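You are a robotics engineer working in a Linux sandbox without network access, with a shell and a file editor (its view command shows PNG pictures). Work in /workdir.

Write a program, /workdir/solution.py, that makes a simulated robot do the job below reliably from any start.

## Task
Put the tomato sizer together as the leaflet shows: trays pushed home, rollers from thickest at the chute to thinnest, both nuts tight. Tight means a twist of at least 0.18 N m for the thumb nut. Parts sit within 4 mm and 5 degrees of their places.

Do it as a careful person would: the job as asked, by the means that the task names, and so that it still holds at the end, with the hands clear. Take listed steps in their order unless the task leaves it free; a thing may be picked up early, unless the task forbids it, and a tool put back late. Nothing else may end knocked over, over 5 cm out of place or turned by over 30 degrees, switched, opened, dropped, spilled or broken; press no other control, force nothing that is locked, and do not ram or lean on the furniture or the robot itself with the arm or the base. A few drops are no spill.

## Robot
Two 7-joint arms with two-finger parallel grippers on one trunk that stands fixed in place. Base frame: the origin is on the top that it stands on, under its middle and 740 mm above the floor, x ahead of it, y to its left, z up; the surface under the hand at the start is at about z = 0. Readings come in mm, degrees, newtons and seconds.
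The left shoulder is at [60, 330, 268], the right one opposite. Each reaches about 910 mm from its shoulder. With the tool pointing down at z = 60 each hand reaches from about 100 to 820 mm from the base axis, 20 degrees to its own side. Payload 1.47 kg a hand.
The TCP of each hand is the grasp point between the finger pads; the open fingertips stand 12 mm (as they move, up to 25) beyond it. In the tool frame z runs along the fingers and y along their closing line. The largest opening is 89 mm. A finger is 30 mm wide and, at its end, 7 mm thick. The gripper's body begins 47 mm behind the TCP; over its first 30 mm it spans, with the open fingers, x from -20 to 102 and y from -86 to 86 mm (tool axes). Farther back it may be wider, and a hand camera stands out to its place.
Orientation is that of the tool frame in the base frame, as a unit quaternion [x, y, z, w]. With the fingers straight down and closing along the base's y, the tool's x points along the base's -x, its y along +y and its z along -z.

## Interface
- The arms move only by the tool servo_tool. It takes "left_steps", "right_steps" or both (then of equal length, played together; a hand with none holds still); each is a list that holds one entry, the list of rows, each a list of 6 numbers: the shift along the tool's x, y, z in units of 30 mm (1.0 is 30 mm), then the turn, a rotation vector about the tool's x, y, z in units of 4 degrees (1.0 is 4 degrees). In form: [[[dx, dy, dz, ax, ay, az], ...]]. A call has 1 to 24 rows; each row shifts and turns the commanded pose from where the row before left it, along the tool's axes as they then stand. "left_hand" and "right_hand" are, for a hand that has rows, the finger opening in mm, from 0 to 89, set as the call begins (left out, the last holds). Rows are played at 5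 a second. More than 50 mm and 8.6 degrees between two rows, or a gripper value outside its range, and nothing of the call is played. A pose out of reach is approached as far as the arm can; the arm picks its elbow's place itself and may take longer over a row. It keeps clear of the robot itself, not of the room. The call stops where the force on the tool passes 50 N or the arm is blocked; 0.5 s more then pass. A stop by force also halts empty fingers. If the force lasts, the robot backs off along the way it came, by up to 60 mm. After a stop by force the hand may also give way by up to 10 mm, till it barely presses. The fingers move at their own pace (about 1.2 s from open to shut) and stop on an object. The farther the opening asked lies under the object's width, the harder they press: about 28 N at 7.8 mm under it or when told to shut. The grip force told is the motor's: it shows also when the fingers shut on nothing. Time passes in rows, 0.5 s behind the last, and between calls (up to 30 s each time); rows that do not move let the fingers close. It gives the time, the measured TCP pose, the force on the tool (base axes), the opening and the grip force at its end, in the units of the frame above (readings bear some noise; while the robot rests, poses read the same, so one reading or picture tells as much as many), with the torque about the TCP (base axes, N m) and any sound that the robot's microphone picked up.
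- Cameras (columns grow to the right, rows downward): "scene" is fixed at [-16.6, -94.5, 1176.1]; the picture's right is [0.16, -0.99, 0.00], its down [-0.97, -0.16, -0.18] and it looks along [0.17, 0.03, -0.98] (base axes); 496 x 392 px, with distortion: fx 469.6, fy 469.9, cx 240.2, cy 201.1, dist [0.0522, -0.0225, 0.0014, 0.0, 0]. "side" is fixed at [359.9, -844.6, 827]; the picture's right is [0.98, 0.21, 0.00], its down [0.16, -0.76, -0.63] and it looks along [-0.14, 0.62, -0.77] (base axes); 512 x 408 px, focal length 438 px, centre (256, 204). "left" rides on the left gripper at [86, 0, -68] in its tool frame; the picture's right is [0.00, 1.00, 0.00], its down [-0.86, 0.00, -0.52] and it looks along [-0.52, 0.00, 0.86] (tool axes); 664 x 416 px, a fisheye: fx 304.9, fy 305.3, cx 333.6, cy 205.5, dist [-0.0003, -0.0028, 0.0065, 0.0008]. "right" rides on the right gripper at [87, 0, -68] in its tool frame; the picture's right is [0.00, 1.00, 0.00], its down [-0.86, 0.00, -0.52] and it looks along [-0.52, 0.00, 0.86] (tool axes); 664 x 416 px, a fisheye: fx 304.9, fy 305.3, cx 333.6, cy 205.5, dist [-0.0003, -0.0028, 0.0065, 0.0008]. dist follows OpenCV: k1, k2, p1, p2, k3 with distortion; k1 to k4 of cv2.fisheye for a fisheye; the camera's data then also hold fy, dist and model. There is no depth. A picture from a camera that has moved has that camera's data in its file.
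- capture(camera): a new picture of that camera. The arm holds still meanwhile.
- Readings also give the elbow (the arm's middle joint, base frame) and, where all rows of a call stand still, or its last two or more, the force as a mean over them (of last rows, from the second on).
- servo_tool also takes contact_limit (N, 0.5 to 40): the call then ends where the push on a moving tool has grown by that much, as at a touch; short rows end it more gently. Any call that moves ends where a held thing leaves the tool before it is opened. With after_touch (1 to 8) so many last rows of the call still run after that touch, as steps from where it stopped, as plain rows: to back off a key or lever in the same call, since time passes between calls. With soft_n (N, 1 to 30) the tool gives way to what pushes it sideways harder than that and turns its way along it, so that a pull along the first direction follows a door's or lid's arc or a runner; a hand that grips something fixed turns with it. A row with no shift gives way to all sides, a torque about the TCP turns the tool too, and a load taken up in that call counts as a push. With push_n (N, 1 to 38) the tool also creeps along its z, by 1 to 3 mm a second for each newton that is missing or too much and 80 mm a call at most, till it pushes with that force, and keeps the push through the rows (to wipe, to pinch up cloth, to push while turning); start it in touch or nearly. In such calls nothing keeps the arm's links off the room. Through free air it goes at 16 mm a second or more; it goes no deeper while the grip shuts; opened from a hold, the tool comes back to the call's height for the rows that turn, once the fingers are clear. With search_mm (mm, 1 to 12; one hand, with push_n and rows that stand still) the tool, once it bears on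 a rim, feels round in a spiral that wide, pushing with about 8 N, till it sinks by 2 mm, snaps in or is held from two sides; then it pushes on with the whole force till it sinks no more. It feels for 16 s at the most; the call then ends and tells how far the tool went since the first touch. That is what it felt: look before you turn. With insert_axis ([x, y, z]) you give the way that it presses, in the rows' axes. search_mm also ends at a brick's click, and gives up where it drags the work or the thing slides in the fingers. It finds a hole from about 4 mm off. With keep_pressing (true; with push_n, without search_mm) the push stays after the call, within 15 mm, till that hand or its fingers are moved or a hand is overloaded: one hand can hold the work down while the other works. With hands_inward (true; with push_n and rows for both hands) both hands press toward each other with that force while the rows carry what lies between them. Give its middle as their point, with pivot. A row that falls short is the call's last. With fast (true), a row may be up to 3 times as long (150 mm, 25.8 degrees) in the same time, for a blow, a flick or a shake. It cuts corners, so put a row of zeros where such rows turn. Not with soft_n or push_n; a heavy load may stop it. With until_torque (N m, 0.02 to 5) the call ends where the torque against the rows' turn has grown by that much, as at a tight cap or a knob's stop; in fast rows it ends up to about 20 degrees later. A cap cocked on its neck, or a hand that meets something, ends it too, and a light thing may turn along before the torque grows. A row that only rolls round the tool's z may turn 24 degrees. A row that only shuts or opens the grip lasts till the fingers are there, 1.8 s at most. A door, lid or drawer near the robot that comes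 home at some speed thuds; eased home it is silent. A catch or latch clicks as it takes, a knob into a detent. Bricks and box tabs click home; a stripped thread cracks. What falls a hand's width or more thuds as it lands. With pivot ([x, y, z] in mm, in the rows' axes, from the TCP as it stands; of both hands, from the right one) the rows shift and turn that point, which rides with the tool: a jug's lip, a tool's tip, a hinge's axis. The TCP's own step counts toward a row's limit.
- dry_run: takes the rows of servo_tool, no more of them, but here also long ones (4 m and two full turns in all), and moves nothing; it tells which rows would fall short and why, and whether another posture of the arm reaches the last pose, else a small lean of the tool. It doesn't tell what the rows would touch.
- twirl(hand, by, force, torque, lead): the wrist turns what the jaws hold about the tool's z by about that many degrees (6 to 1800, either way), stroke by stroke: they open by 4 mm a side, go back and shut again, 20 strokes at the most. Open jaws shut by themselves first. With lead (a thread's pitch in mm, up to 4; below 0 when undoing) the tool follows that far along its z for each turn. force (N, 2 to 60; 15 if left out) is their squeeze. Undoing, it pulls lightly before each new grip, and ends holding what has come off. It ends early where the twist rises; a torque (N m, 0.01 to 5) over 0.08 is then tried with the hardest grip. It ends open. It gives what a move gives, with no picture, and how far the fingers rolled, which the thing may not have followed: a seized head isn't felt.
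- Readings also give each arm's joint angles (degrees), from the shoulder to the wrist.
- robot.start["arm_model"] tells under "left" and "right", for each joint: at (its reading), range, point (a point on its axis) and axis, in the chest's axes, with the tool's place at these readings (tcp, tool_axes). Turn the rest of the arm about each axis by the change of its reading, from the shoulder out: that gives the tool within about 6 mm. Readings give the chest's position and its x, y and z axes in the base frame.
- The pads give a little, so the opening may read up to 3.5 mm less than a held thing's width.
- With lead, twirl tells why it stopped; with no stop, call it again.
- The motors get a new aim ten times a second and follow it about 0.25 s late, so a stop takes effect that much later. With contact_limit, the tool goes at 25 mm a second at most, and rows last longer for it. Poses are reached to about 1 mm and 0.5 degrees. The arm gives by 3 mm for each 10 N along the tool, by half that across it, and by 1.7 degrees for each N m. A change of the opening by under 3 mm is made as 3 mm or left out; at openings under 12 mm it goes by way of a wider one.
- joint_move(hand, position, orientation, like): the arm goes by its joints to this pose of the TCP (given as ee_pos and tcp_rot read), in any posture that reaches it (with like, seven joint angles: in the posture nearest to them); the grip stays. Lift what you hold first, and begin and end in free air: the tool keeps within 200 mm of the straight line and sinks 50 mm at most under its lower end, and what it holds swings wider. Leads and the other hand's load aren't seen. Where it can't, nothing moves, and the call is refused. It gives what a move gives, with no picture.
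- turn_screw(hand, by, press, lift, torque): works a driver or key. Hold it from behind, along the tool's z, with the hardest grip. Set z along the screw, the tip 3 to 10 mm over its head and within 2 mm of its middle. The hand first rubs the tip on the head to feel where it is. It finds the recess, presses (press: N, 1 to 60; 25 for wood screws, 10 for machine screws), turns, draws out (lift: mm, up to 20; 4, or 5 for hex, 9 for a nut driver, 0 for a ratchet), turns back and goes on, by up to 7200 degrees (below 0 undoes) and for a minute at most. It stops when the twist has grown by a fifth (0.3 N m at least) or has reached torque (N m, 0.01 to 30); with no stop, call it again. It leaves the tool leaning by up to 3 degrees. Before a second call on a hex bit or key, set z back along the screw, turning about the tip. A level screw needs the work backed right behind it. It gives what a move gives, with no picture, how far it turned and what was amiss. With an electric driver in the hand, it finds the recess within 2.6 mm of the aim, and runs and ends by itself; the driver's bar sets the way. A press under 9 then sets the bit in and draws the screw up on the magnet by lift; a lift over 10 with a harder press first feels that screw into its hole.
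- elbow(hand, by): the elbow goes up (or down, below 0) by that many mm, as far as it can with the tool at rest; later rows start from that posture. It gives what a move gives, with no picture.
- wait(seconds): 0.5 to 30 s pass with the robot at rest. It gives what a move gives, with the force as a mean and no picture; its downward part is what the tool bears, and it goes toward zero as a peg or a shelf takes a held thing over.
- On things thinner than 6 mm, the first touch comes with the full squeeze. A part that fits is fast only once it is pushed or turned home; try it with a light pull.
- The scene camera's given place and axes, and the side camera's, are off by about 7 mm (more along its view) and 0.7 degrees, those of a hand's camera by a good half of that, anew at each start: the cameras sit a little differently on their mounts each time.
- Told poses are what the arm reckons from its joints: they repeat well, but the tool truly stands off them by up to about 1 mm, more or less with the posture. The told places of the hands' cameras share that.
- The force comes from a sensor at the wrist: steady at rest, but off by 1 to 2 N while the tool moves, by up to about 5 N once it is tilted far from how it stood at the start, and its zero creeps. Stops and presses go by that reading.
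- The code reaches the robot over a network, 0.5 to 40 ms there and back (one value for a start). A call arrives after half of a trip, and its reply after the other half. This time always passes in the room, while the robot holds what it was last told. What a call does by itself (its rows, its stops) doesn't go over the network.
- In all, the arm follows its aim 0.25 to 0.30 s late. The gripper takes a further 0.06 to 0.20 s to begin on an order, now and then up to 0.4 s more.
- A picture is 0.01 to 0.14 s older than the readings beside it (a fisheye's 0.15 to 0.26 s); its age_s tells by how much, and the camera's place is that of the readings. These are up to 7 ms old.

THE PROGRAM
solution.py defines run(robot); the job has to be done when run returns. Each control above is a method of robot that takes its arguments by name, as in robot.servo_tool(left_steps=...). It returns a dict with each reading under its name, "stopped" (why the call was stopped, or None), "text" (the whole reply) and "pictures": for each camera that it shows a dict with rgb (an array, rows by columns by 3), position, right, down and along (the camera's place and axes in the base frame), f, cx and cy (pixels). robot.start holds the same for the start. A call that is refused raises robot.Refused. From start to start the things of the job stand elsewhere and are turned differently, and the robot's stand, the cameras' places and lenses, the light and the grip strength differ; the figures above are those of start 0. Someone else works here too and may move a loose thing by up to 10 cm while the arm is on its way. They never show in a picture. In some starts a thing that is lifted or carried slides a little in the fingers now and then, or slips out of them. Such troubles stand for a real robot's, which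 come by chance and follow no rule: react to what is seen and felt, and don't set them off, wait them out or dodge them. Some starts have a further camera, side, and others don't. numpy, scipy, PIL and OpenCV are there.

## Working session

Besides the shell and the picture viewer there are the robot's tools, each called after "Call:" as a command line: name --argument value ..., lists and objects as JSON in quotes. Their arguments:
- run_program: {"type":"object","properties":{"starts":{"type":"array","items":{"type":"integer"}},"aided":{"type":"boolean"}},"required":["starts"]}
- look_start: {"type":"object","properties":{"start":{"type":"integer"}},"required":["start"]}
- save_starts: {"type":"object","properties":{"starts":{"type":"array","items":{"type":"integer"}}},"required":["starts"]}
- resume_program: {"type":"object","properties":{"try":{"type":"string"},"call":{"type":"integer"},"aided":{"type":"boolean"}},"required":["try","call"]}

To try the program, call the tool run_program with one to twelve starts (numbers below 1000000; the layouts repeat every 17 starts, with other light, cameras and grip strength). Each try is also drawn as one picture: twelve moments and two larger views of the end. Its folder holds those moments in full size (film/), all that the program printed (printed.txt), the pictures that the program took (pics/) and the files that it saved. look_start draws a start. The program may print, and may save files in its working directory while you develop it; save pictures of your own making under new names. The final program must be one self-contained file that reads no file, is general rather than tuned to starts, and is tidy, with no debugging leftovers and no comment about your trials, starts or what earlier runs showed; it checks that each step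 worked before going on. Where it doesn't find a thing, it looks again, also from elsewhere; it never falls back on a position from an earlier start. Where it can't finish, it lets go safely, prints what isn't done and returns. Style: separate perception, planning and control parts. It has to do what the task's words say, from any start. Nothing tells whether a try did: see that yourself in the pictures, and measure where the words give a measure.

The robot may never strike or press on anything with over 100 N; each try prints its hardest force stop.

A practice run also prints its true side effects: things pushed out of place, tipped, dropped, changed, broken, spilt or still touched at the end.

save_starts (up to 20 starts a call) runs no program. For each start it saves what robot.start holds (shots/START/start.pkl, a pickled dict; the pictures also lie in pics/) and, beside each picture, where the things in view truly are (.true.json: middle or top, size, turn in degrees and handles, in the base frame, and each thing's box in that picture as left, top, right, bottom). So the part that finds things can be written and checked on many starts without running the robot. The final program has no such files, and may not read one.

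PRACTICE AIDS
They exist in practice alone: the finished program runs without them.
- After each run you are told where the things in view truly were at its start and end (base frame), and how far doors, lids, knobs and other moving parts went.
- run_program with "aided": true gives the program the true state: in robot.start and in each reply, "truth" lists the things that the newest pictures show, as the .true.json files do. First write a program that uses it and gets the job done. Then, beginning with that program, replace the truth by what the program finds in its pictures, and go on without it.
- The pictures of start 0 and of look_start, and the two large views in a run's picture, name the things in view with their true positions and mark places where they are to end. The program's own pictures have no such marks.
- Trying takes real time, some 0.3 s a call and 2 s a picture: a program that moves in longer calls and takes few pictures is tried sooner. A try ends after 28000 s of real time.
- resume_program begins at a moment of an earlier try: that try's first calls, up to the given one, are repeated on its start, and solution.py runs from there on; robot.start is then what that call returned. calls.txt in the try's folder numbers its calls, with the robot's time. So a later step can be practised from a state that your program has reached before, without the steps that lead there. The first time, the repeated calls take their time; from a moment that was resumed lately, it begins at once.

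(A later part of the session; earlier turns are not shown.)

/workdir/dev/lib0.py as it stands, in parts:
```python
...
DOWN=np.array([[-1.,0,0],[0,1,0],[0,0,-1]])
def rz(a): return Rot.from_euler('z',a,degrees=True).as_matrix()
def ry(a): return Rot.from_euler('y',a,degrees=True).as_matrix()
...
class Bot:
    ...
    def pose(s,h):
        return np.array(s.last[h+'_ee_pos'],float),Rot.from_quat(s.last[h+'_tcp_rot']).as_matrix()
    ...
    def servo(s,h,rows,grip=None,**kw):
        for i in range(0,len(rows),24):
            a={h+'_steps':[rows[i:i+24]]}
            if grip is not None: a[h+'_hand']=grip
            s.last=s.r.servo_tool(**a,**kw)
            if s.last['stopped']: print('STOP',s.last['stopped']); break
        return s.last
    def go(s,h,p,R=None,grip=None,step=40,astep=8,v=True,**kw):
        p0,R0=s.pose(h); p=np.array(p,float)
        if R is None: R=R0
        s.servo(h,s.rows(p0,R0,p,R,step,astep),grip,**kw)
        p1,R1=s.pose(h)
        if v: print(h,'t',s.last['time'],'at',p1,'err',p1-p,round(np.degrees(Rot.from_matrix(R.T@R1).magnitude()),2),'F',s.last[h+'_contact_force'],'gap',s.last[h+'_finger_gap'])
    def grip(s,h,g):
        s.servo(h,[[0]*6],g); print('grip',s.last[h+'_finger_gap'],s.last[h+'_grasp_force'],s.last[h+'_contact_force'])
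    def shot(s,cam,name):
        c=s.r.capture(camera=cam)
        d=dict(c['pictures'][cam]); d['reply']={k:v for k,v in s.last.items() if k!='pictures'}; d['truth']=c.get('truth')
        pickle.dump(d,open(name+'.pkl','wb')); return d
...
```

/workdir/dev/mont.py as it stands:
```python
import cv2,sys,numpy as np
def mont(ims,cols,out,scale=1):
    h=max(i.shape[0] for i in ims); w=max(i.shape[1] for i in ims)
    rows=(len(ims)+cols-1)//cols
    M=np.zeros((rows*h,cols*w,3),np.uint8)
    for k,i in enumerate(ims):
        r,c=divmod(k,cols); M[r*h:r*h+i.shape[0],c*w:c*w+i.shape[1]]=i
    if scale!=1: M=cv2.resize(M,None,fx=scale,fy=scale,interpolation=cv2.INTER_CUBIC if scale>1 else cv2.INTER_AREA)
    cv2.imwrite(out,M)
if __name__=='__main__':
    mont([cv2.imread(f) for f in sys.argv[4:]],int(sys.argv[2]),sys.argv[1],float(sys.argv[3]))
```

Call:
run_program --starts '[0]'

```text
start 0: the program ran to its end; ended at 35 s after 35 calls; force stops 0; side effects: none; picture: runs/003_start0/film.png
truly, at the start (base frame, mm): catch tray middle [262.0, -387.0, 17.0], turned -93.0 degrees; catch tray middle [179.0, -525.0, 17.0], turned -21.0 degrees; catch tray middle [118.0, -190.0, 17.0], turned 42.0 degrees; thickest roller middle [286.0, 252.0, 30.0], turned -117.0 degrees; thick roller middle [338.0, 355.0, 30.0], turned -117.0 degrees; thin roller middle [259.0, 200.0, 30.0], turned -117.0 degrees; thinnest roller middle [312.0, 304.0, 30.0], turned -117.0 degrees; keeper bar middle [366.0, -418.0, 6.0], turned -92.0 degrees; keeper bar middle [420.0, -410.0, 6.0], turned -89.0 degrees; thumb nut middle [395.0, 95.0, 9.0], turned 100.0 degrees; thumb nut middle [475.0, 181.0, 9.0], turned 122.0 degrees; leaflet middle [579.0, -105.0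, 133.0], turned -90.0 degrees; roller rack middle [299.0, 277.0, 17.0], turned -117.0 degrees
truly, at the end (base frame, mm): catch tray middle [262.0, -387.0, 17.0], turned -93.0 degrees; catch tray middle [179.0, -525.0, 17.0], turned -21.0 degrees; catch tray middle [118.0, -190.0, 17.0], turned 42.0 degrees; thickest roller middle [286.0, 252.0, 30.0], turned -117.0 degrees; thick roller middle [338.0, 355.0, 30.0], turned -117.0 degrees; thin roller middle [259.0, 200.0, 30.0], turned -117.0 degrees; thinnest roller middle [312.0, 304.0, 30.0], turned -117.0 degrees; keeper bar middle [366.0, -418.0, 6.0], turned -92.0 degrees; keeper bar middle [420.0, -410.0, 6.0], turned -89.0 degrees; thumb nut middle [395.0, 95.0, 9.0], turned 100.0 degrees; thumb nut middle [475.0, 181.0, 9.0], turned 122.0 degrees; leaflet middle [579.0, -105.0, 133.0], turned -90.0 degrees; roller rack middle [299.0, 277.0, 17.0], turned -117.0 degrees; peel plate middle [375.0, 475.0, 36.0], turned -90.0 degrees; retaining cap middle [295.0, 440.0, 8.0], turned -90.0 degrees; guide roller middle [215.0, 440.0, 25.0], turned -90.0 degrees
left t 2.6 at [329.7 300.  329.1] err [-0.3  0.  -0.9] 0.11 F [-0.2, -0.5, 0.1] gap 88.8
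right t 4.6 at [ 549.4 -240.8  249.9] err [ 0.4 -0.8  0.4] 0.29 F [-0.2, -0.3, -0.1] gap 88.8
right t 7.0 at [ 549.  -104.4  249.8] err [-0.   0.6  0.3] 0.26 F [-0.1, -0.4, 0.0] gap 88.8
right t 9.3 at [549.   30.6 249.9] err [-0.   0.6  0.4] 0.45 F [-0.3, 0.0, 0.1] gap 88.8
right t 11.7 at [488.6  29.4 140.4] err [ 0.1 -0.6  0.9] 0.17 F [-0.2, -0.1, 0.1] gap 88.8
right t 14.1 at [ 487.7 -105.4  138.8] err [-0.8 -0.4 -0.7] 0.23 F [-0.4, -0.4, 0.0] gap 88.8
right t 16.5 at [ 487.8 -240.4  139.7] err [-0.7 -0.4  0.2] 0.35 F [-0.1, -0.4, -0.1] gap 88.8
right t 19.3 at [ 329.8 -100.3  250.6] err [-0.2 -0.3  0.6] 0.43 F [0.1, 0.1, 0.0] gap 88.8
right t 20.4 at [362.9 -90.2 152.5] err [ 0.3 -0.2 -0.7] 0.53 F [0.0, -0.2, -0.4] gap 88.8
right t 22.6 at [394.7 -89.  173. ] err [-0.4  1.   0.4] 0.12 F [-0.4, 0.1, 0.1] gap 88.8
right t 25.8 at [ 365.9 -113.7  170. ] err [-0.2  0.3 -0.3] 0.15 F [-0.2, 0.1, -0.3] gap 88.8
right t 30.6 at [366.7 -65.9 170.2] err [ 0.6  0.1 -0.1] 0.23 F [-0.3, 0.2, -0.1] gap 88.8
right t 34.0 at [283.8 -90.1 137. ] err [-0.2 -0.1 -0.3] 0.24 F [-0.2, 0.0, 0.3] gap 88.8
```

```bash
cd /workdir; ls runs/003_start0 runs/003_start0/pics | head -60; cat > dev/pk.py <<'E'
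import pickle,cv2,numpy as np,sys
sys.path.insert(0,'/workdir/dev')
from mont import mont
def load(f): return pickle.load(open(f,'rb'))
def bgr(d,g=1.0): return np.clip(d['rgb'][...,::-1].astype(float)*g,0,255).astype(np.uint8)
def project(d,P):
    P=np.asarray(P,float); Q=(P-np.array(d['position']))@np.array([d['right'],d['down'],d['along']]).T
    r=np.hypot(Q[...,0],Q[...,1]); m=d.get('model')
    if m=='fisheye':
        t=np.arctan2(r,Q[...,2]);k=d['dist'];td=t*(1+k[0]*t**2+k[1]*t**4+k[2]*t**6+k[3]*t**8)
        s=td/np.maximum(r,1e-9); x=Q[...,0]*s;y=Q[...,1]*s
    else:
        x=Q[...,0]/Q[...,2];y=Q[...,1]/Q[...,2]
        if m=='radial':
            k=d['dist'];r2=x*x+y*y;s=1+k[0]*r2+k[1]*r2**2+k[4]*r2**3
            x,y=x*s+2*k[2]*x*y+k[3]*(r2+2*x*x),y*s+k[2]*(r2+2*y*y)+2*k[3]*x*y
    return np.stack([d['cx']+d['f']*x,d['cy']+d.get('fy',d['f'])*y],-1)
def warp(d,o,u,v,w,h,res,g=1.0):
    a,b=np.meshgrid(np.arange(w)*res,np.arange(h)*res)
    uv=project(d,np.array(o,float)+a[...,None]*np.array(u,float)+b[...,None]*np.array(v,float)).astype(np.float32)
    return cv2.remap(bgr(d,g),uv[...,0],uv[...,1],cv2.INTER_CUBIC)
E
python3 - <<'E'
import sys; sys.path.insert(0,'dev')
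from pk import *
ims=[cv2.rotate(bgr(load(f'runs/003_start0/leaf{i}.pkl'),1.5),cv2.ROTATE_180)[60:,60:-60] for i in (2,1,0,3,4,5)]
mont(ims,3,'v/a.png',1.2)
E
```

```text
runs/003_start0:
calls.txt
film
film.png
fr0.pkl
fr1.pkl
fr2.pkl
fr3.pkl
fr4.pkl
leaf0.pkl
leaf1.pkl
leaf2.pkl
leaf3.pkl
leaf4.pkl
leaf5.pkl
pics
printed.txt
solution.py

runs/003_start0/pics:
000_left.json
000_left.png
000_right.json
000_right.png
000_scene.json
000_scene.png
000_side.json
000_side.png
005_right.json
005_right.png
008_right.json
008_right.png
011_right.json
011_right.png
015_right.json
015_right.png
018_right.json
018_right.png
022_right.json
022_right.png
026_right.json
026_right.png
030_right.json
030_right.png
033_right.json
033_right.png
037_right.json
037_right.png
040_right.json
040_right.png
```

View /workdir/v/a.png

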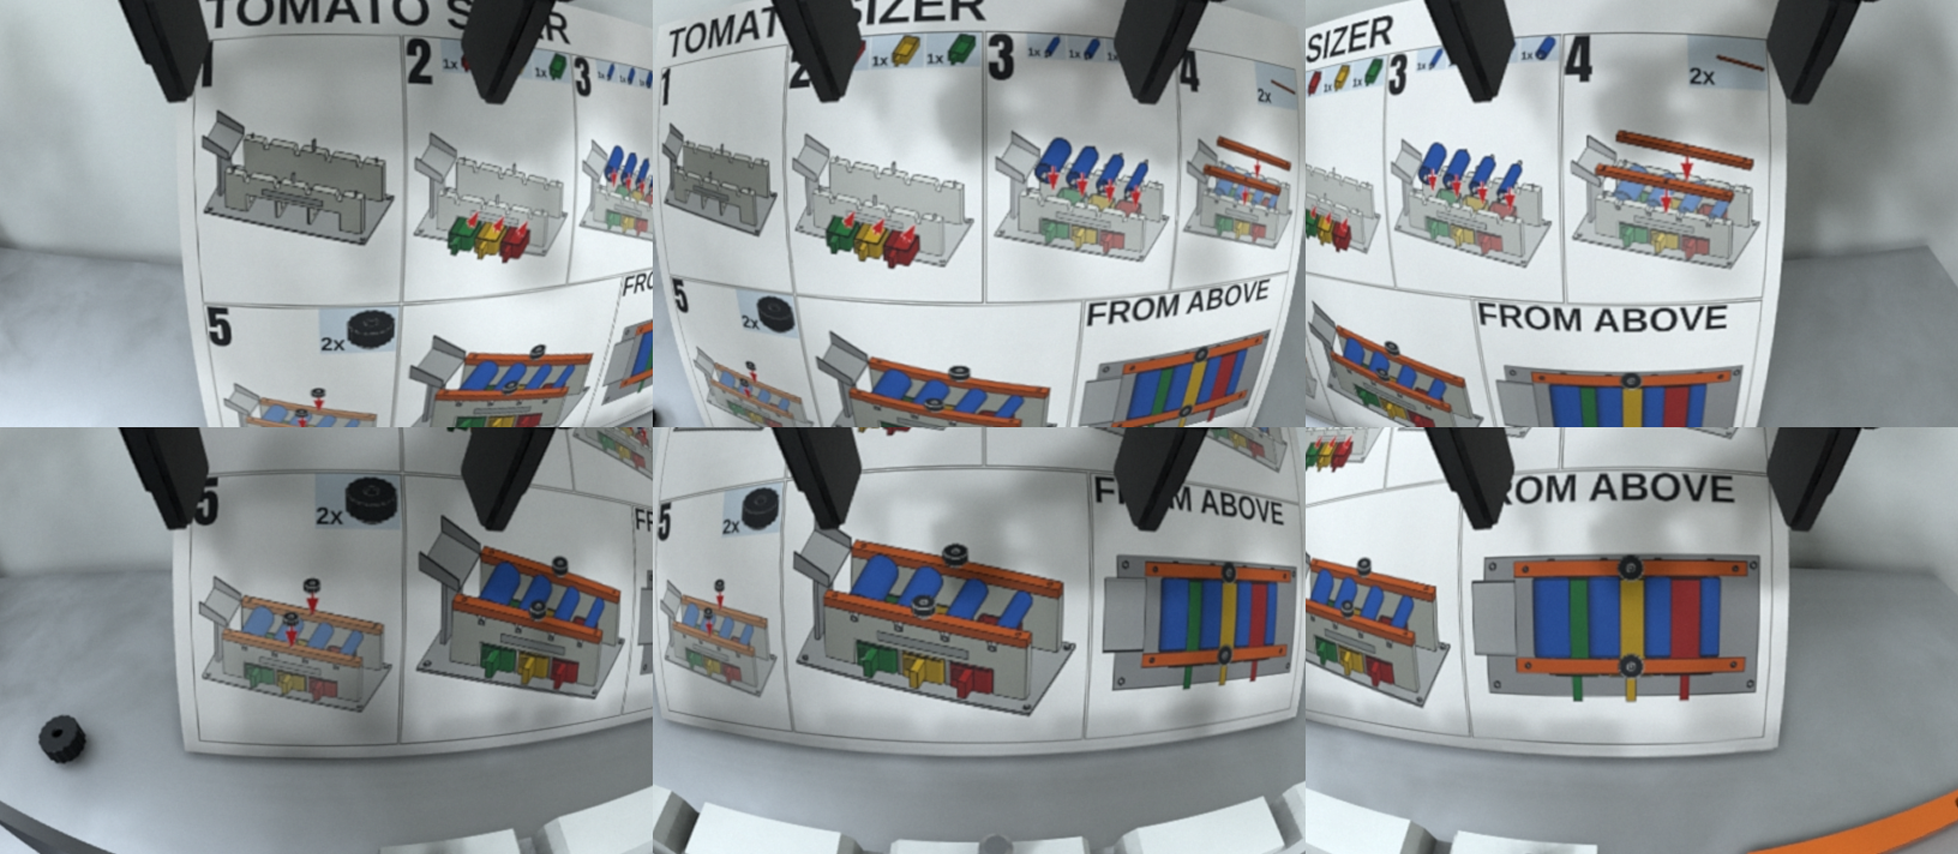

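```bash
cd /workdir; python3 - <<'E'
import sys; sys.path.insert(0,'dev')
from pk import *
ims=[cv2.rotate(bgr(load(f'runs/003_start0/fr{i}.pkl'),1.4),cv2.ROTATE_180) for i in (0,4,2,3)]
mont(ims,2,'v/a.png',1.4)
E
```

```text
(no output)
```

View /workdir/v/a.png

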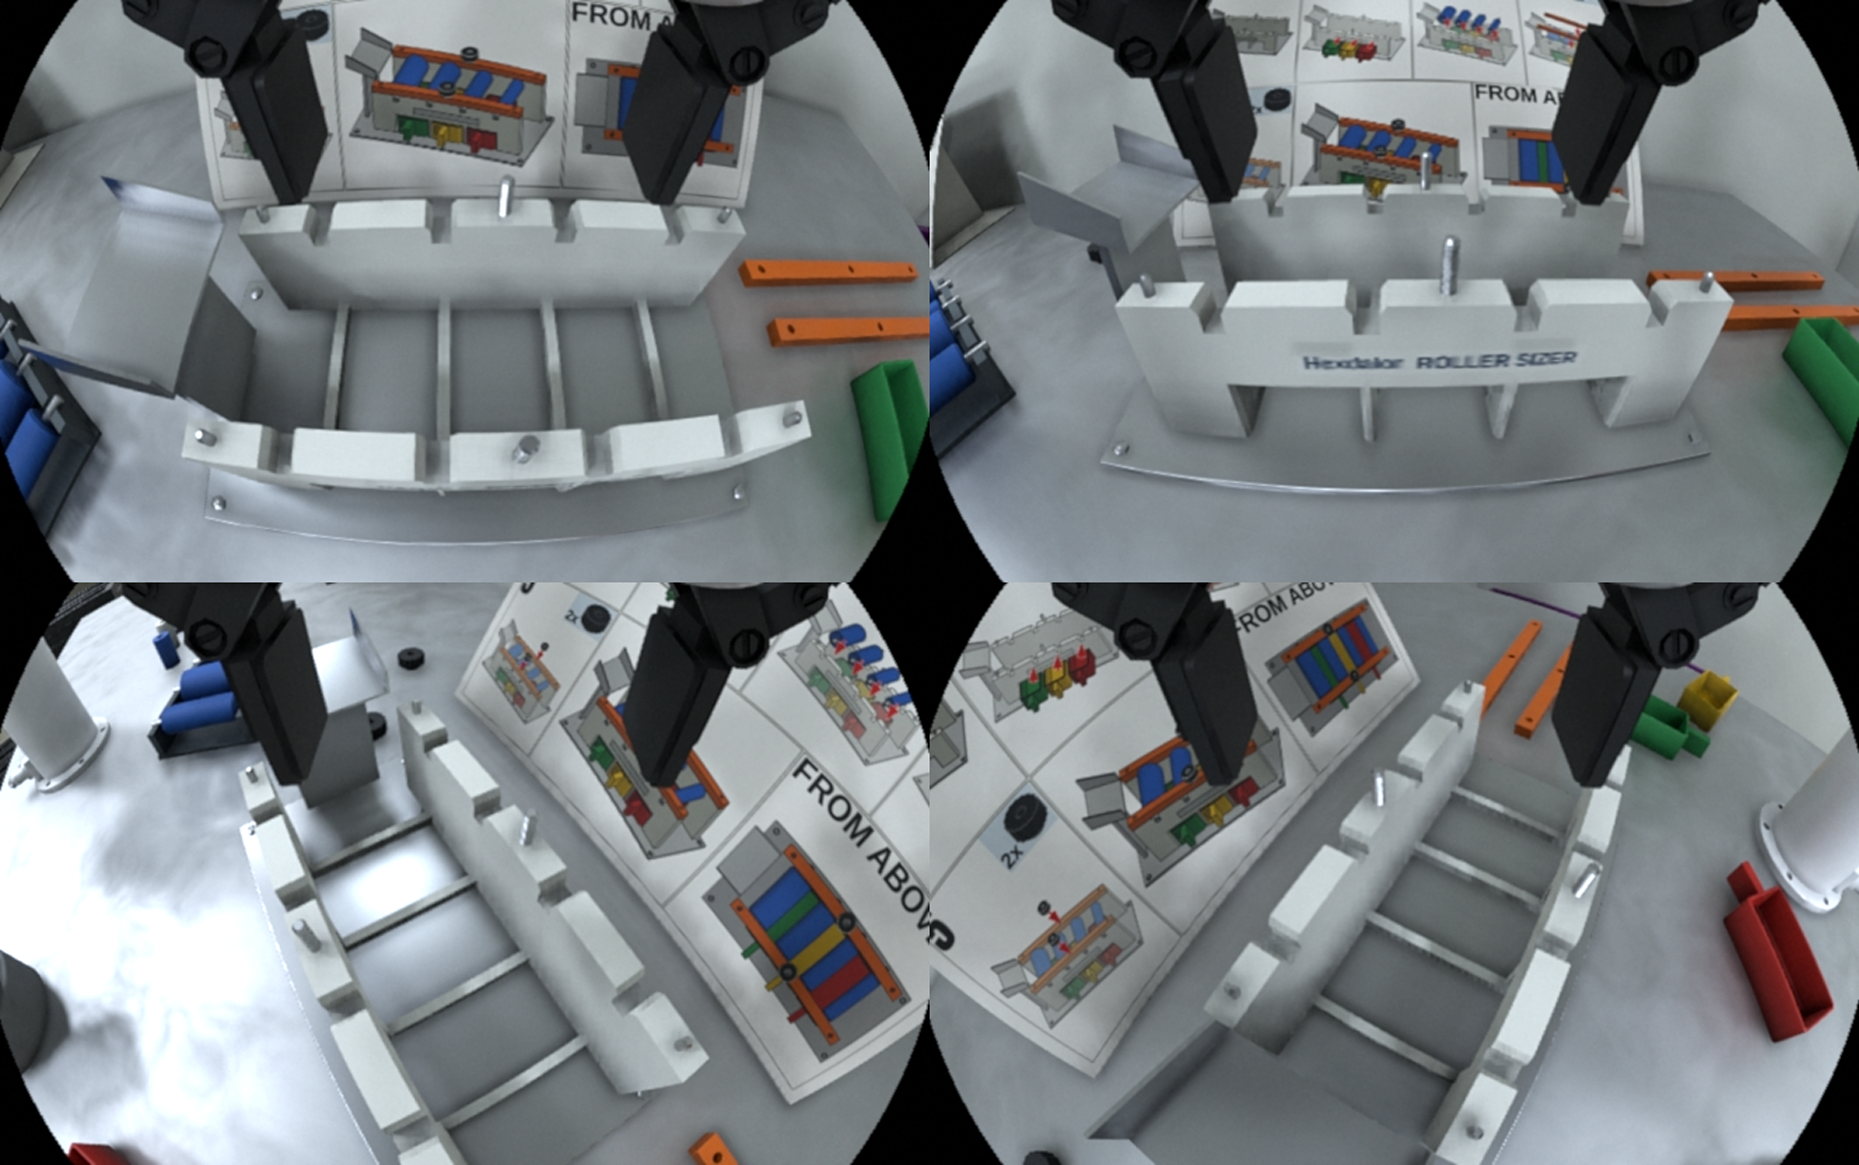

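```bash
cd /workdir; cat >> dev/pk.py <<'E'
def ray(d,uv):
    uv=np.asarray(uv,float); x=(uv[...,0]-d['cx'])/d['f']; y=(uv[...,1]-d['cy'])/d.get('fy',d['f'])
    td=np.hypot(x,y); t=td.copy(); k=d['dist']
    for _ in range(10): t=td/(1+k[0]*t**2+k[1]*t**4+k[2]*t**6+k[3]*t**8)
    s=np.sin(t)/np.maximum(td,1e-9)
    return np.stack([x*s,y*s,np.cos(t)],-1)@np.array([d['right'],d['down'],d['along']])
def tri(obs):
    A=np.zeros((3,3));b=np.zeros(3)
    for d,uv in obs:
        r=ray(d,uv);M=np.eye(3)-np.outer(r,r);A+=M;b+=M@np.array(d['position'])
    p=np.linalg.solve(A,b)
    return p,[float(np.round(np.linalg.norm(project(d,p)-uv),1)) for d,uv in obs]
E
python3 - <<'E'
import sys; sys.path.insert(0,'dev')
from pk import *
np.set_printoptions(precision=1,suppress=True)
D=[load(f'runs/003_start0/fr{i}.pkl') for i in (0,4,2,3)]
def o(x,y):
    x=(x+.5)/1.4-.5;y=(y+.5)/1.4-.5
    k=int(x//664)+2*int(y//416); return D[k],np.array([663-x%664,415-y%416])
F={'studF top':[(528,445),(1450,240),(299,926),(1593,870)],
'studF base':[(520,455),(1448,291),(313,946),(1579,893)],
'studB top':[(508,181),(1426,155),(528,818),(1378,775)],
'studB base':[(504,215),(1425,188),(526,841),(1382,803)],
'pinFL top':[(201,437),(1144,279),(251,770),(1476,1133)],
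'pinFR top':[(796,418),(1709,276)],
'pinBL top':[(261,209),(416,704),(1230,990)],
'pinBR top':[(727,211),(686,1044),(1467,685)],
'plate FL':[(207,518),(1101,462)],'plate FR':[(749,507),(1710,453)],
'screwFL':[(219,503),(1120,449)],'screwFR':[(739,492),(1694,437)],
'wallF FL':[(181,452),(1116,299)],'wallF FR':[(811,435),(1733,298)],
'chute tip F':[(20,341),(1018,172)],'chute tip B':[(102,177),(1113,125),(352,609)],
}
for k,v in F.items(): print(k,*tri([o(*a) for a in v]))
E
```

```text
studF top [ 297.5 -107.8  101.6] [2.6, 2.6, 7.9, 6.5]
studF base [ 296.9 -108.    82.8] [2.7, 3.3, 7.2, 6.8]
studB top [ 398.9 -108.4  101.3] [1.5, 0.6, 4.5, 4.9]
studB base [ 398.6 -108.3   82.6] [1.0, 0.7, 8.0, 6.3]
pinFL top [297.3   2.8  88.6] [2.4, 1.7, 6.3, 8.5]
pinFR top [ 298.2 -221.    88. ] [0.8, 0.7]
pinBL top [400.4   2.9  87.5] [2.1, 3.9, 7.9]
pinBR top [ 399.3 -216.8   90.5] [1.4, 6.5, 3.7]
plate FL [264.3  47.5   6.9] [0.9, 1.1]
plate FR [ 265.4 -249.6    5.5] [0.5, 0.5]
screwFL [274.1  40.7   6.3] [0.7, 0.8]
screwFR [ 275.4 -241.9    8.1] [0.3, 0.4]
wallF FL [290.7  14.2  82.9] [0.8, 0.8]
wallF FR [ 290.7 -233.6   82. ] [0.6, 0.6]
chute tip F [309.2  65.4 134.1] [1.3, 1.1]
chute tip B [391.2  67.6 132.3] [2.7, 1.9, 1.5]
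```

```bash
cd /workdir; cat dev/lib0.py > solution.py; cat >> solution.py <<'E'
def run(robot):
    b=Bot(robot)
    b.go('left',[330,300,330],DOWN,v=False)
    b.go('right',[350,-100,250],DOWN)
    for i in range(3):
        b.servo('right',[[0]*6]); print('zero',b.pose('right')[0],b.last['right_tcp_rot'])
    for i in range(4):
        b.go('right',[350,-100,250],DOWN)
    for i in range(5):
        b.servo('right',[[0,0.01,0,0,0,0.025]]); print('0.3',b.pose('right')[0],b.last['right_tcp_rot'])
    k=0
    def L(h,t,d,yaw,tilt,name,grip=None):
        R=rz(yaw)@ry(-tilt)@DOWN
        al=R@np.array([-.517,0,.856]); c=np.array(t,float)-al*d
        b.go(h,c-R@np.array([86,0,-68.]),R,grip=grip,v=False); b.last=robot.wait(seconds=0.5); return b.shot(h,name)
    for i,(y,d,yaw,tilt) in enumerate([(-110,230,0,0),(-110,200,0,-25),(-40,170,0,0),(-180,170,0,0),(-110,230,45,0),(-110,230,90,0),(-110,230,90,-25),(-110,260,135,-15),(-110,230,-45,0),(-110,230,-90,0),(-110,230,-90,-25),(-110,260,-135,-15),(-110,280,-180,-25),(-110,330,-60,0)]):
        L('right',[348,y,70],d,yaw,tilt,f'fr{i}')
    L('right',[300,-110,40],170,0,30,'fr14')
    L('right',[300,-50,40],170,0,30,'fr15')
    L('right',[300,-170,40],170,0,30,'fr16')
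    b.go('right',[300,-300,200],DOWN,v=False)
    for i,(yaw,tilt,d) in enumerate([(0,0,170),(-45,0,170),(-90,0,170),(-90,-25,170),(-150,0,170)]):
        L('right',[262,-387,17],d,yaw,tilt,f'tr{i}')
    for i,(yaw,tilt,d) in enumerate([(-90,0,170),(0,0,170),(0,-25,170)]):
        L('right',[395,-414,10],d,yaw,tilt,f'bar{i}')
    b.go('right',[300,-400,300],DOWN,v=False)
    for i,(yaw,tilt,d) in enumerate([(-27,0,190),(-27,-25,190),(-27,20,190),(-70,0,200),(-117,0,220),(-117,-25,220),(20,0,200),(63,0,200)]):
        L('left',[299,277,30],d,yaw,tilt,f'rack{i}')
    for i,(yaw,tilt,d) in enumerate([(0,0,150),(-60,0,150),(-60,-25,150),(-60,15,150)]):
        L('left',[475,181,10],d,yaw,tilt,f'nut{i}')
    b.go('left',[350,100,300],DOWN,v=False)
    for i,(y,d,yaw,tilt) in enumerate([(-110,260,0,0),(-110,260,-45,0),(-90,280,-90,0),(-110,260,45,0),(-110,260,90,-10)]):
        L('left',[348,y,70],d,yaw,tilt,f'fl{i}')
    for i,g in enumerate([60,40,20,0]):
        b.grip('left',g); b.shot('left',f'g{i}');b.shot('side',f'gs{i}')
E
```

```text
(no output)
```

Call:
run_program --starts '[0]'

```text
start 0: the program ran to its end; ended at 151 s after 155 calls; force stops 0; side effects: none; picture: runs/004_start0/film.png
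truly, at the start (base frame, mm): catch tray middle [262.0, -387.0, 17.0], turned -93.0 degrees; catch tray middle [179.0, -525.0, 17.0], turned -21.0 degrees; catch tray middle [118.0, -190.0, 17.0], turned 42.0 degrees; thickest roller middle [286.0, 252.0, 30.0], turned -117.0 degrees; thick roller middle [338.0, 355.0, 30.0], turned -117.0 degrees; thin roller middle [259.0, 200.0, 30.0], turned -117.0 degrees; thinnest roller middle [312.0, 304.0, 30.0], turned -117.0 degrees; keeper bar middle [366.0, -418.0, 6.0], turned -92.0 degrees; keeper bar middle [420.0, -410.0, 6.0], turned -89.0 degrees; thumb nut middle [395.0, 95.0, 9.0], turned 100.0 degrees; thumb nut middle [475.0, 181.0, 9.0], turned 122.0 degrees; leaflet middle [579.0, -105.0, 133.0], turned -90.0 degrees; roller rack middle [299.0, 277.0, 17.0], turned -117.0 degrees
truly, at the end (base frame, mm): catch tray middle [262.0, -387.0, 17.0], turned -93.0 degrees; catch tray middle [179.0, -525.0, 17.0], turned -21.0 degrees; catch tray middle [118.0, -190.0, 17.0], turned 42.0 degrees; thickest roller middle [286.0, 252.0, 30.0], turned -117.0 degrees; thick roller middle [338.0, 355.0, 30.0], turned -117.0 degrees; thin roller middle [259.0, 200.0, 30.0], turned -117.0 degrees; thinnest roller middle [312.0, 304.0, 30.0], turned -117.0 degrees; keeper bar middle [366.0, -418.0, 6.0], turned -92.0 degrees; keeper bar middle [420.0, -410.0, 6.0], turned -89.0 degrees; thumb nut middle [395.0, 95.0, 9.0], turned 100.0 degrees; thumb nut middle [475.0, 181.0, 9.0], turned 122.0 degrees; leaflet middle [581.0, -106.0, 133.0], turned -90.0 degrees
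right t 4.2 at [349.9 -99.9 249.6] err [-0.1  0.1 -0.4] 0.43 F [-0.3, -0.1, -0.3] gap 88.8
zero [ 350.  -100.1  249.7] [-0.002, 1.0, -0.001, 0.0]
zero [ 350.  -100.1  249.8] [-0.002, 1.0, -0.001, 0.0]
zero [ 350.  -100.1  249.8] [-0.002, 1.0, -0.001, 0.0]
right t 7.2 at [ 350.  -100.1  249.7] err [ 0.  -0.1 -0.3] 0.36 F [0.0, 0.0, -0.1] gap 88.8
right t 8.0 at [ 350.1 -100.1  250.9] err [ 0.1 -0.1  0.9] 0.53 F [-0.2, 0.0, -0.3] gap 88.8
right t 8.7 at [ 350.2 -100.2  249.6] err [ 0.2 -0.2 -0.4] 0.36 F [-0.2, -0.1, -0.2] gap 88.8
right t 9.5 at [ 350.2 -100.1  249.7] err [ 0.2 -0.1 -0.3] 0.26 F [-0.1, -0.4, 0.0] gap 88.8
0.3 [350.  -99.  249.5] [-0.002, 1.0, -0.001, 0.0]
0.3 [350.1 -99.1 249.5] [-0.002, 1.0, -0.001, 0.0]
0.3 [350.1 -99.1 249.5] [0.003, 1.0, -0.001, 0.0]
0.3 [349.9 -98.  249.6] [0.003, 1.0, -0.001, 0.0]
0.3 [350.  -98.1 249.6] [0.003, 1.0, -0.001, 0.0]
grip 60.1 0.1 [-0.2, -0.2, 0.0]
grip 39.9 0.0 [-0.1, -0.4, -0.2]
grip 20.1 0.0 [-0.2, 0.0, -0.3]
grip 0.0 22.1 [-0.1, -0.5, -0.2]
```

```bash
cd /workdir; python3 - <<'E'
import sys; sys.path.insert(0,'dev')
from pk import *
ims=[cv2.rotate(bgr(load(f'runs/004_start0/{n}.pkl'),1.4),cv2.ROTATE_180)[40:400,100:-100] for n in 'tr0 tr2 tr3 bar1 rack0 rack1 rack4 nut3 g3'.split()]
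mont(ims,3,'v/a.png',1.35)
E
```

```text
(no output)
```

View /workdir/v/a.png

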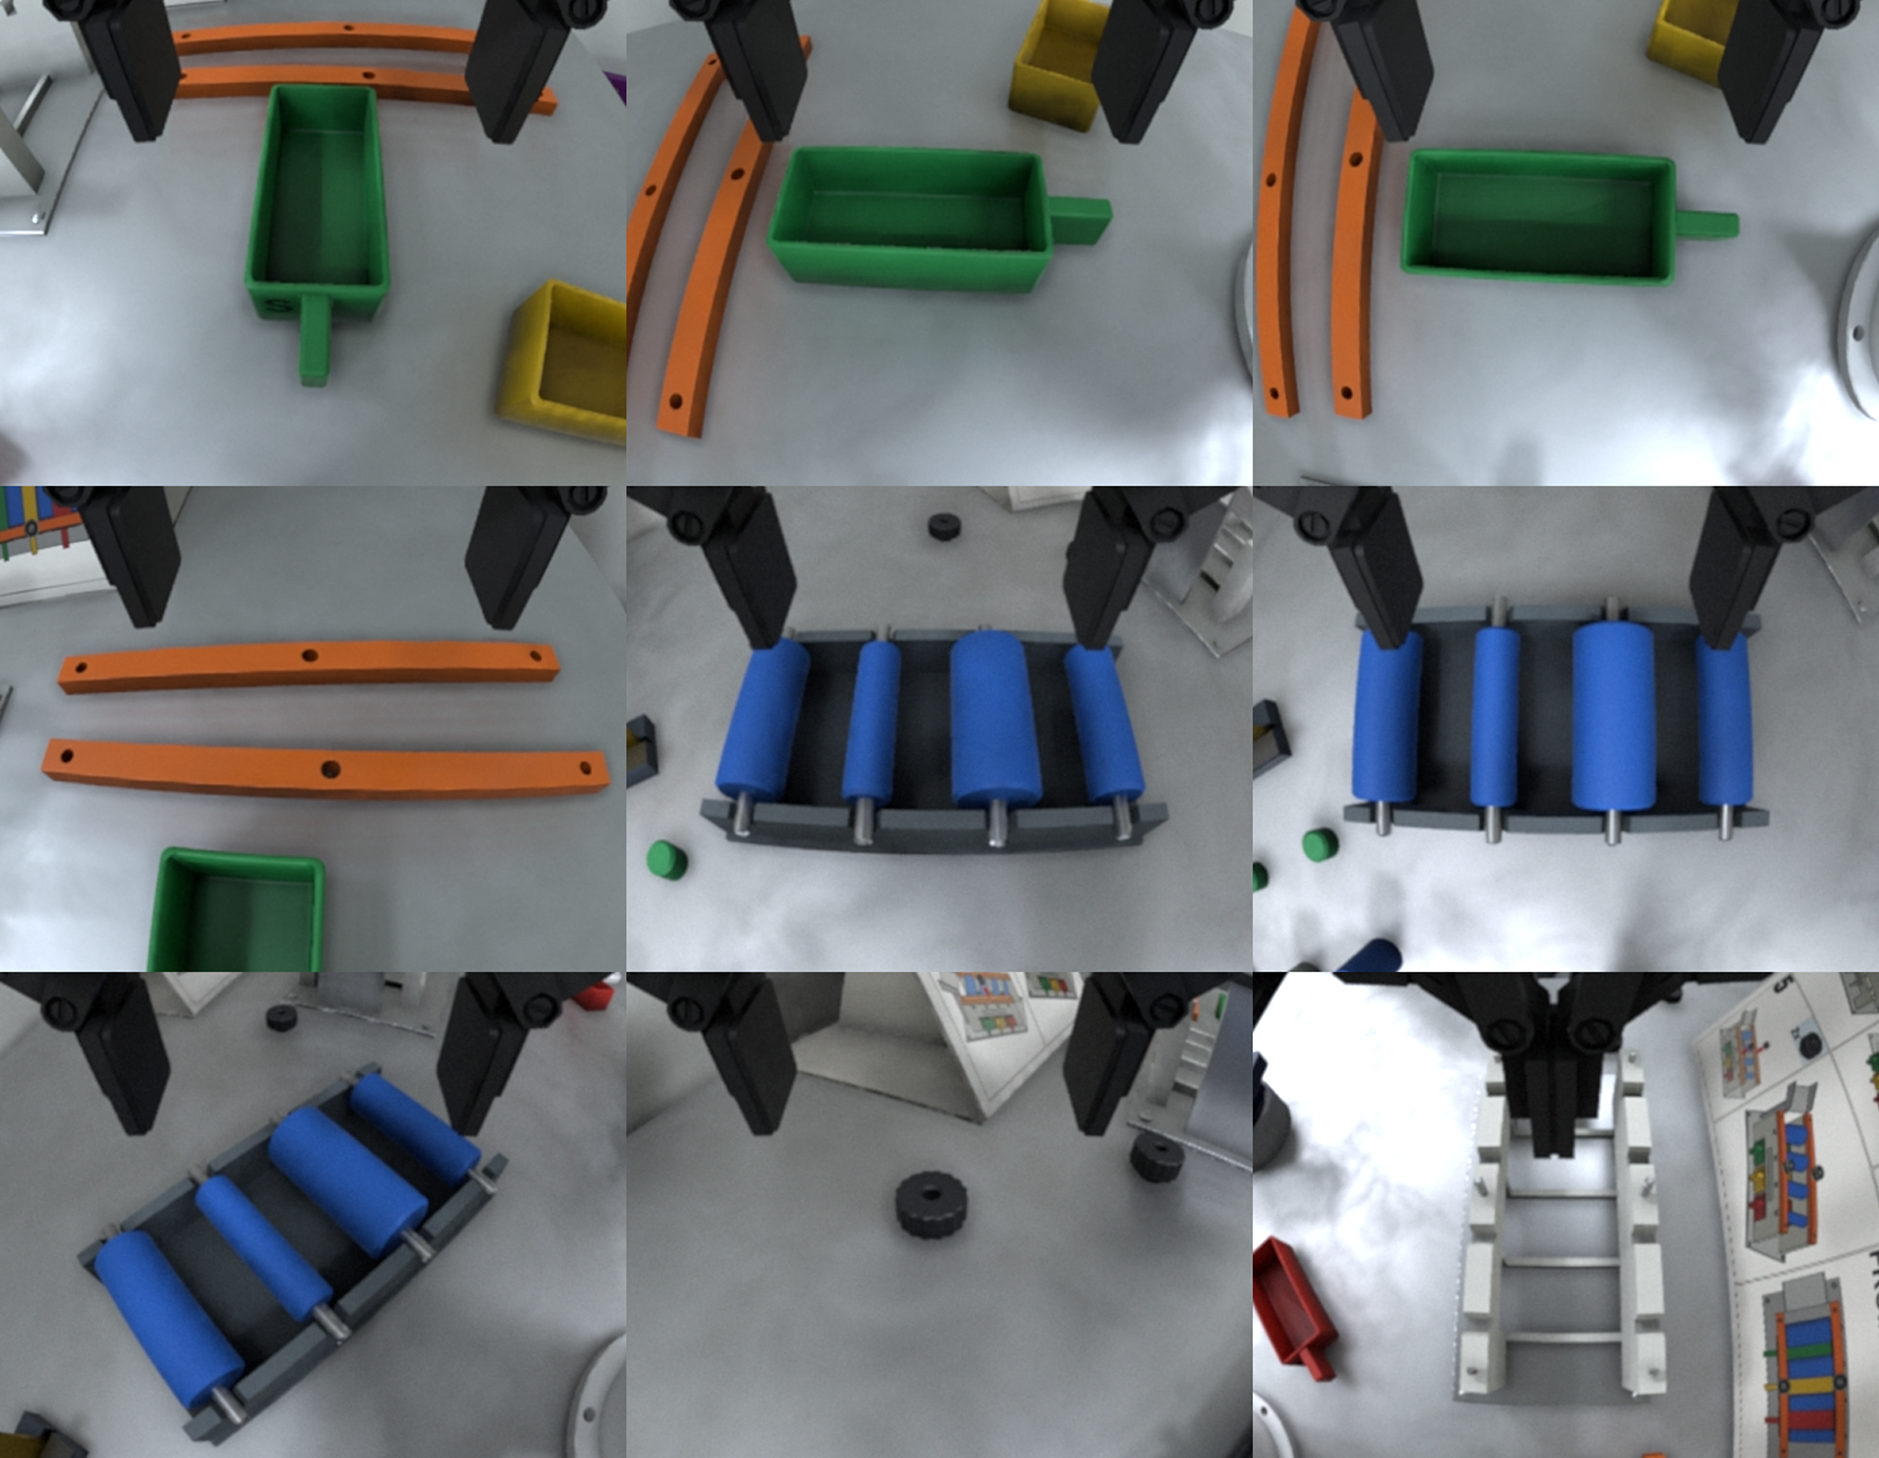

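```bash
cd /workdir; cat >> dev/pk.py <<'E'
from scipy.spatial.transform import Rotation as Rot
def corr(d,c):
    A=np.array([d['right'],d['down'],d['along']]).T
    e=dict(d); e['position']=np.array(d['position'])+A@c[:3]
    B=A@Rot.from_rotvec(np.radians(c[3:6])).as_matrix(); e['right'],e['down'],e['along']=B.T
    return e
def grid(im,o,res,step=10,lab=20):
    im=im.copy();h,w=im.shape[:2]
    for ax,n in ((0,w),(1,h)):
        a,s=o[ax]
        lo,hi=sorted((a,a+s*n*res))
        for t in np.arange(np.ceil(lo/step)*step,hi,step):
            p=int(round((t-a)/s/res))
            if ax==0:
                cv2.line(im,(p,0),(p,6),(0,255,255),1)
                for q in range(0,h,12): im[q,min(p,w-1)]=(0,255,255)
                if t%lab==0: cv2.putText(im,f'{t:.0f}',(p-12,18),0,.4,(0,0,255),1)
            else:
                for q in range(0,w,12): im[min(p,h-1),q]=(0,255,255)
                if t%lab==0: cv2.putText(im,f'{t:.0f}',(0,p+4),0,.4,(0,0,255),1)
    return im
E
python3 - <<'E'
import sys; sys.path.insert(0,'dev')
from pk import *
from scipy.optimize import least_squares
np.set_printoptions(precision=2,suppress=True)
D=[load(f'runs/003_start0/fr{i}.pkl') for i in (0,4,2,3)]
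def o(x,y):
    x=(x+.5)/1.4-.5;y=(y+.5)/1.4-.5
    k=int(x//664)+2*int(y//416); return k,np.array([663-x%664,415-y%416])
F={'studF top':[(528,445),(1450,240),(299,926),(1593,870)],
'studF base':[(520,455),(1448,291),(313,946),(1579,893)],
'studB top':[(508,181),(1426,155),(528,818),(1378,775)],
'studB base':[(504,215),(1425,188),(526,841),(1382,803)],
'pinFL top':[(201,437),(1144,279),(251,770),(1476,1133)],
'pinFR top':[(796,418),(1709,276)],
'pinBL top':[(261,209),(416,704),(1230,990)],
'pinBR top':[(727,211),(686,1044),(1467,685)],
'plate FL':[(207,518),(1101,462)],'plate FR':[(749,507),(1710,453)],
'screwFL':[(219,503),(1120,449)],'screwFR':[(739,492),(1694,437)],
'wallF FL':[(181,452),(1116,299)],'wallF FR':[(811,435),(1733,298)],
'chute tip F':[(20,341),(1018,172)],'chute tip B':[(102,177),(1113,125),(352,609)],
}
def res(c,pr=False):
    E=[corr(d,c) for d in D];r=[]
    for k,v in F.items():
        ob=[(E[o(*a)[0]],o(*a)[1]) for a in v];p,e=tri(ob)
        if pr: print(k,p,e)
        for d,uv in ob: r+=list(project(d,p)-uv)
    return np.r_[r,c[:3]/3,c[3:]/.3]
c=least_squares(res,np.zeros(6),loss='soft_l1').x;print(c);res(c,True);np.save('dev/c0.npy',c)
d=corr(load('runs/004_start0/fr1.pkl'),c)
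a=grid(warp(d,[420,40,82],[0,-1,0],[-1,0,0],1500,700,.2,1.3),[(40,-1),(420,-1)],.2)
d=corr(load('runs/004_start0/fr14.pkl'),c)
b=grid(warp(d,[289,40,110],[0,-1,0],[0,0,-1],1500,580,.2,1.3),[(40,-1),(110,-1)],.2)
cv2.imwrite('v/a.png',np.vstack([a,b]))
E
```

```text
[ 4.15 -1.26  0.21  0.15  0.15 -0.03]
studF top [ 296.72 -104.5    99.42] [0.2, 0.5, 0.5, 0.3]
studF base [ 296.16 -104.74   80.49] [1.3, 0.3, 0.4, 0.5]
studB top [ 399.31 -104.34   98.67] [1.0, 0.7, 2.0, 0.9]
studB base [ 398.97 -104.38   79.75] [1.1, 0.6, 2.0, 1.3]
pinFL top [296.11   6.73  86.69] [1.0, 0.9, 1.0, 1.1]
pinFR top [ 297.19 -216.14   86.86] [0.3, 0.3]
pinBL top [399.7    7.05  85.82] [1.1, 0.5, 0.8]
pinBR top [ 401.37 -216.49   85.06] [0.9, 0.5, 0.6]
plate FL [262.64  51.78   6.4 ] [0.6, 0.7]
plate FR [ 264.31 -244.27    4.96] [0.7, 0.9]
screwFL [272.46  45.06   5.76] [0.3, 0.4]
screwFR [ 274.25 -236.71    7.54] [0.6, 0.7]
wallF FL [289.3   18.63  81.92] [0.4, 0.4]
wallF FR [ 289.76 -228.69   80.91] [0.1, 0.1]
chute tip F [308.01  70.02 133.06] [0.7, 0.6]
chute tip B [387.35  70.   131.46] [0.4, 1.7, 1.5]
```

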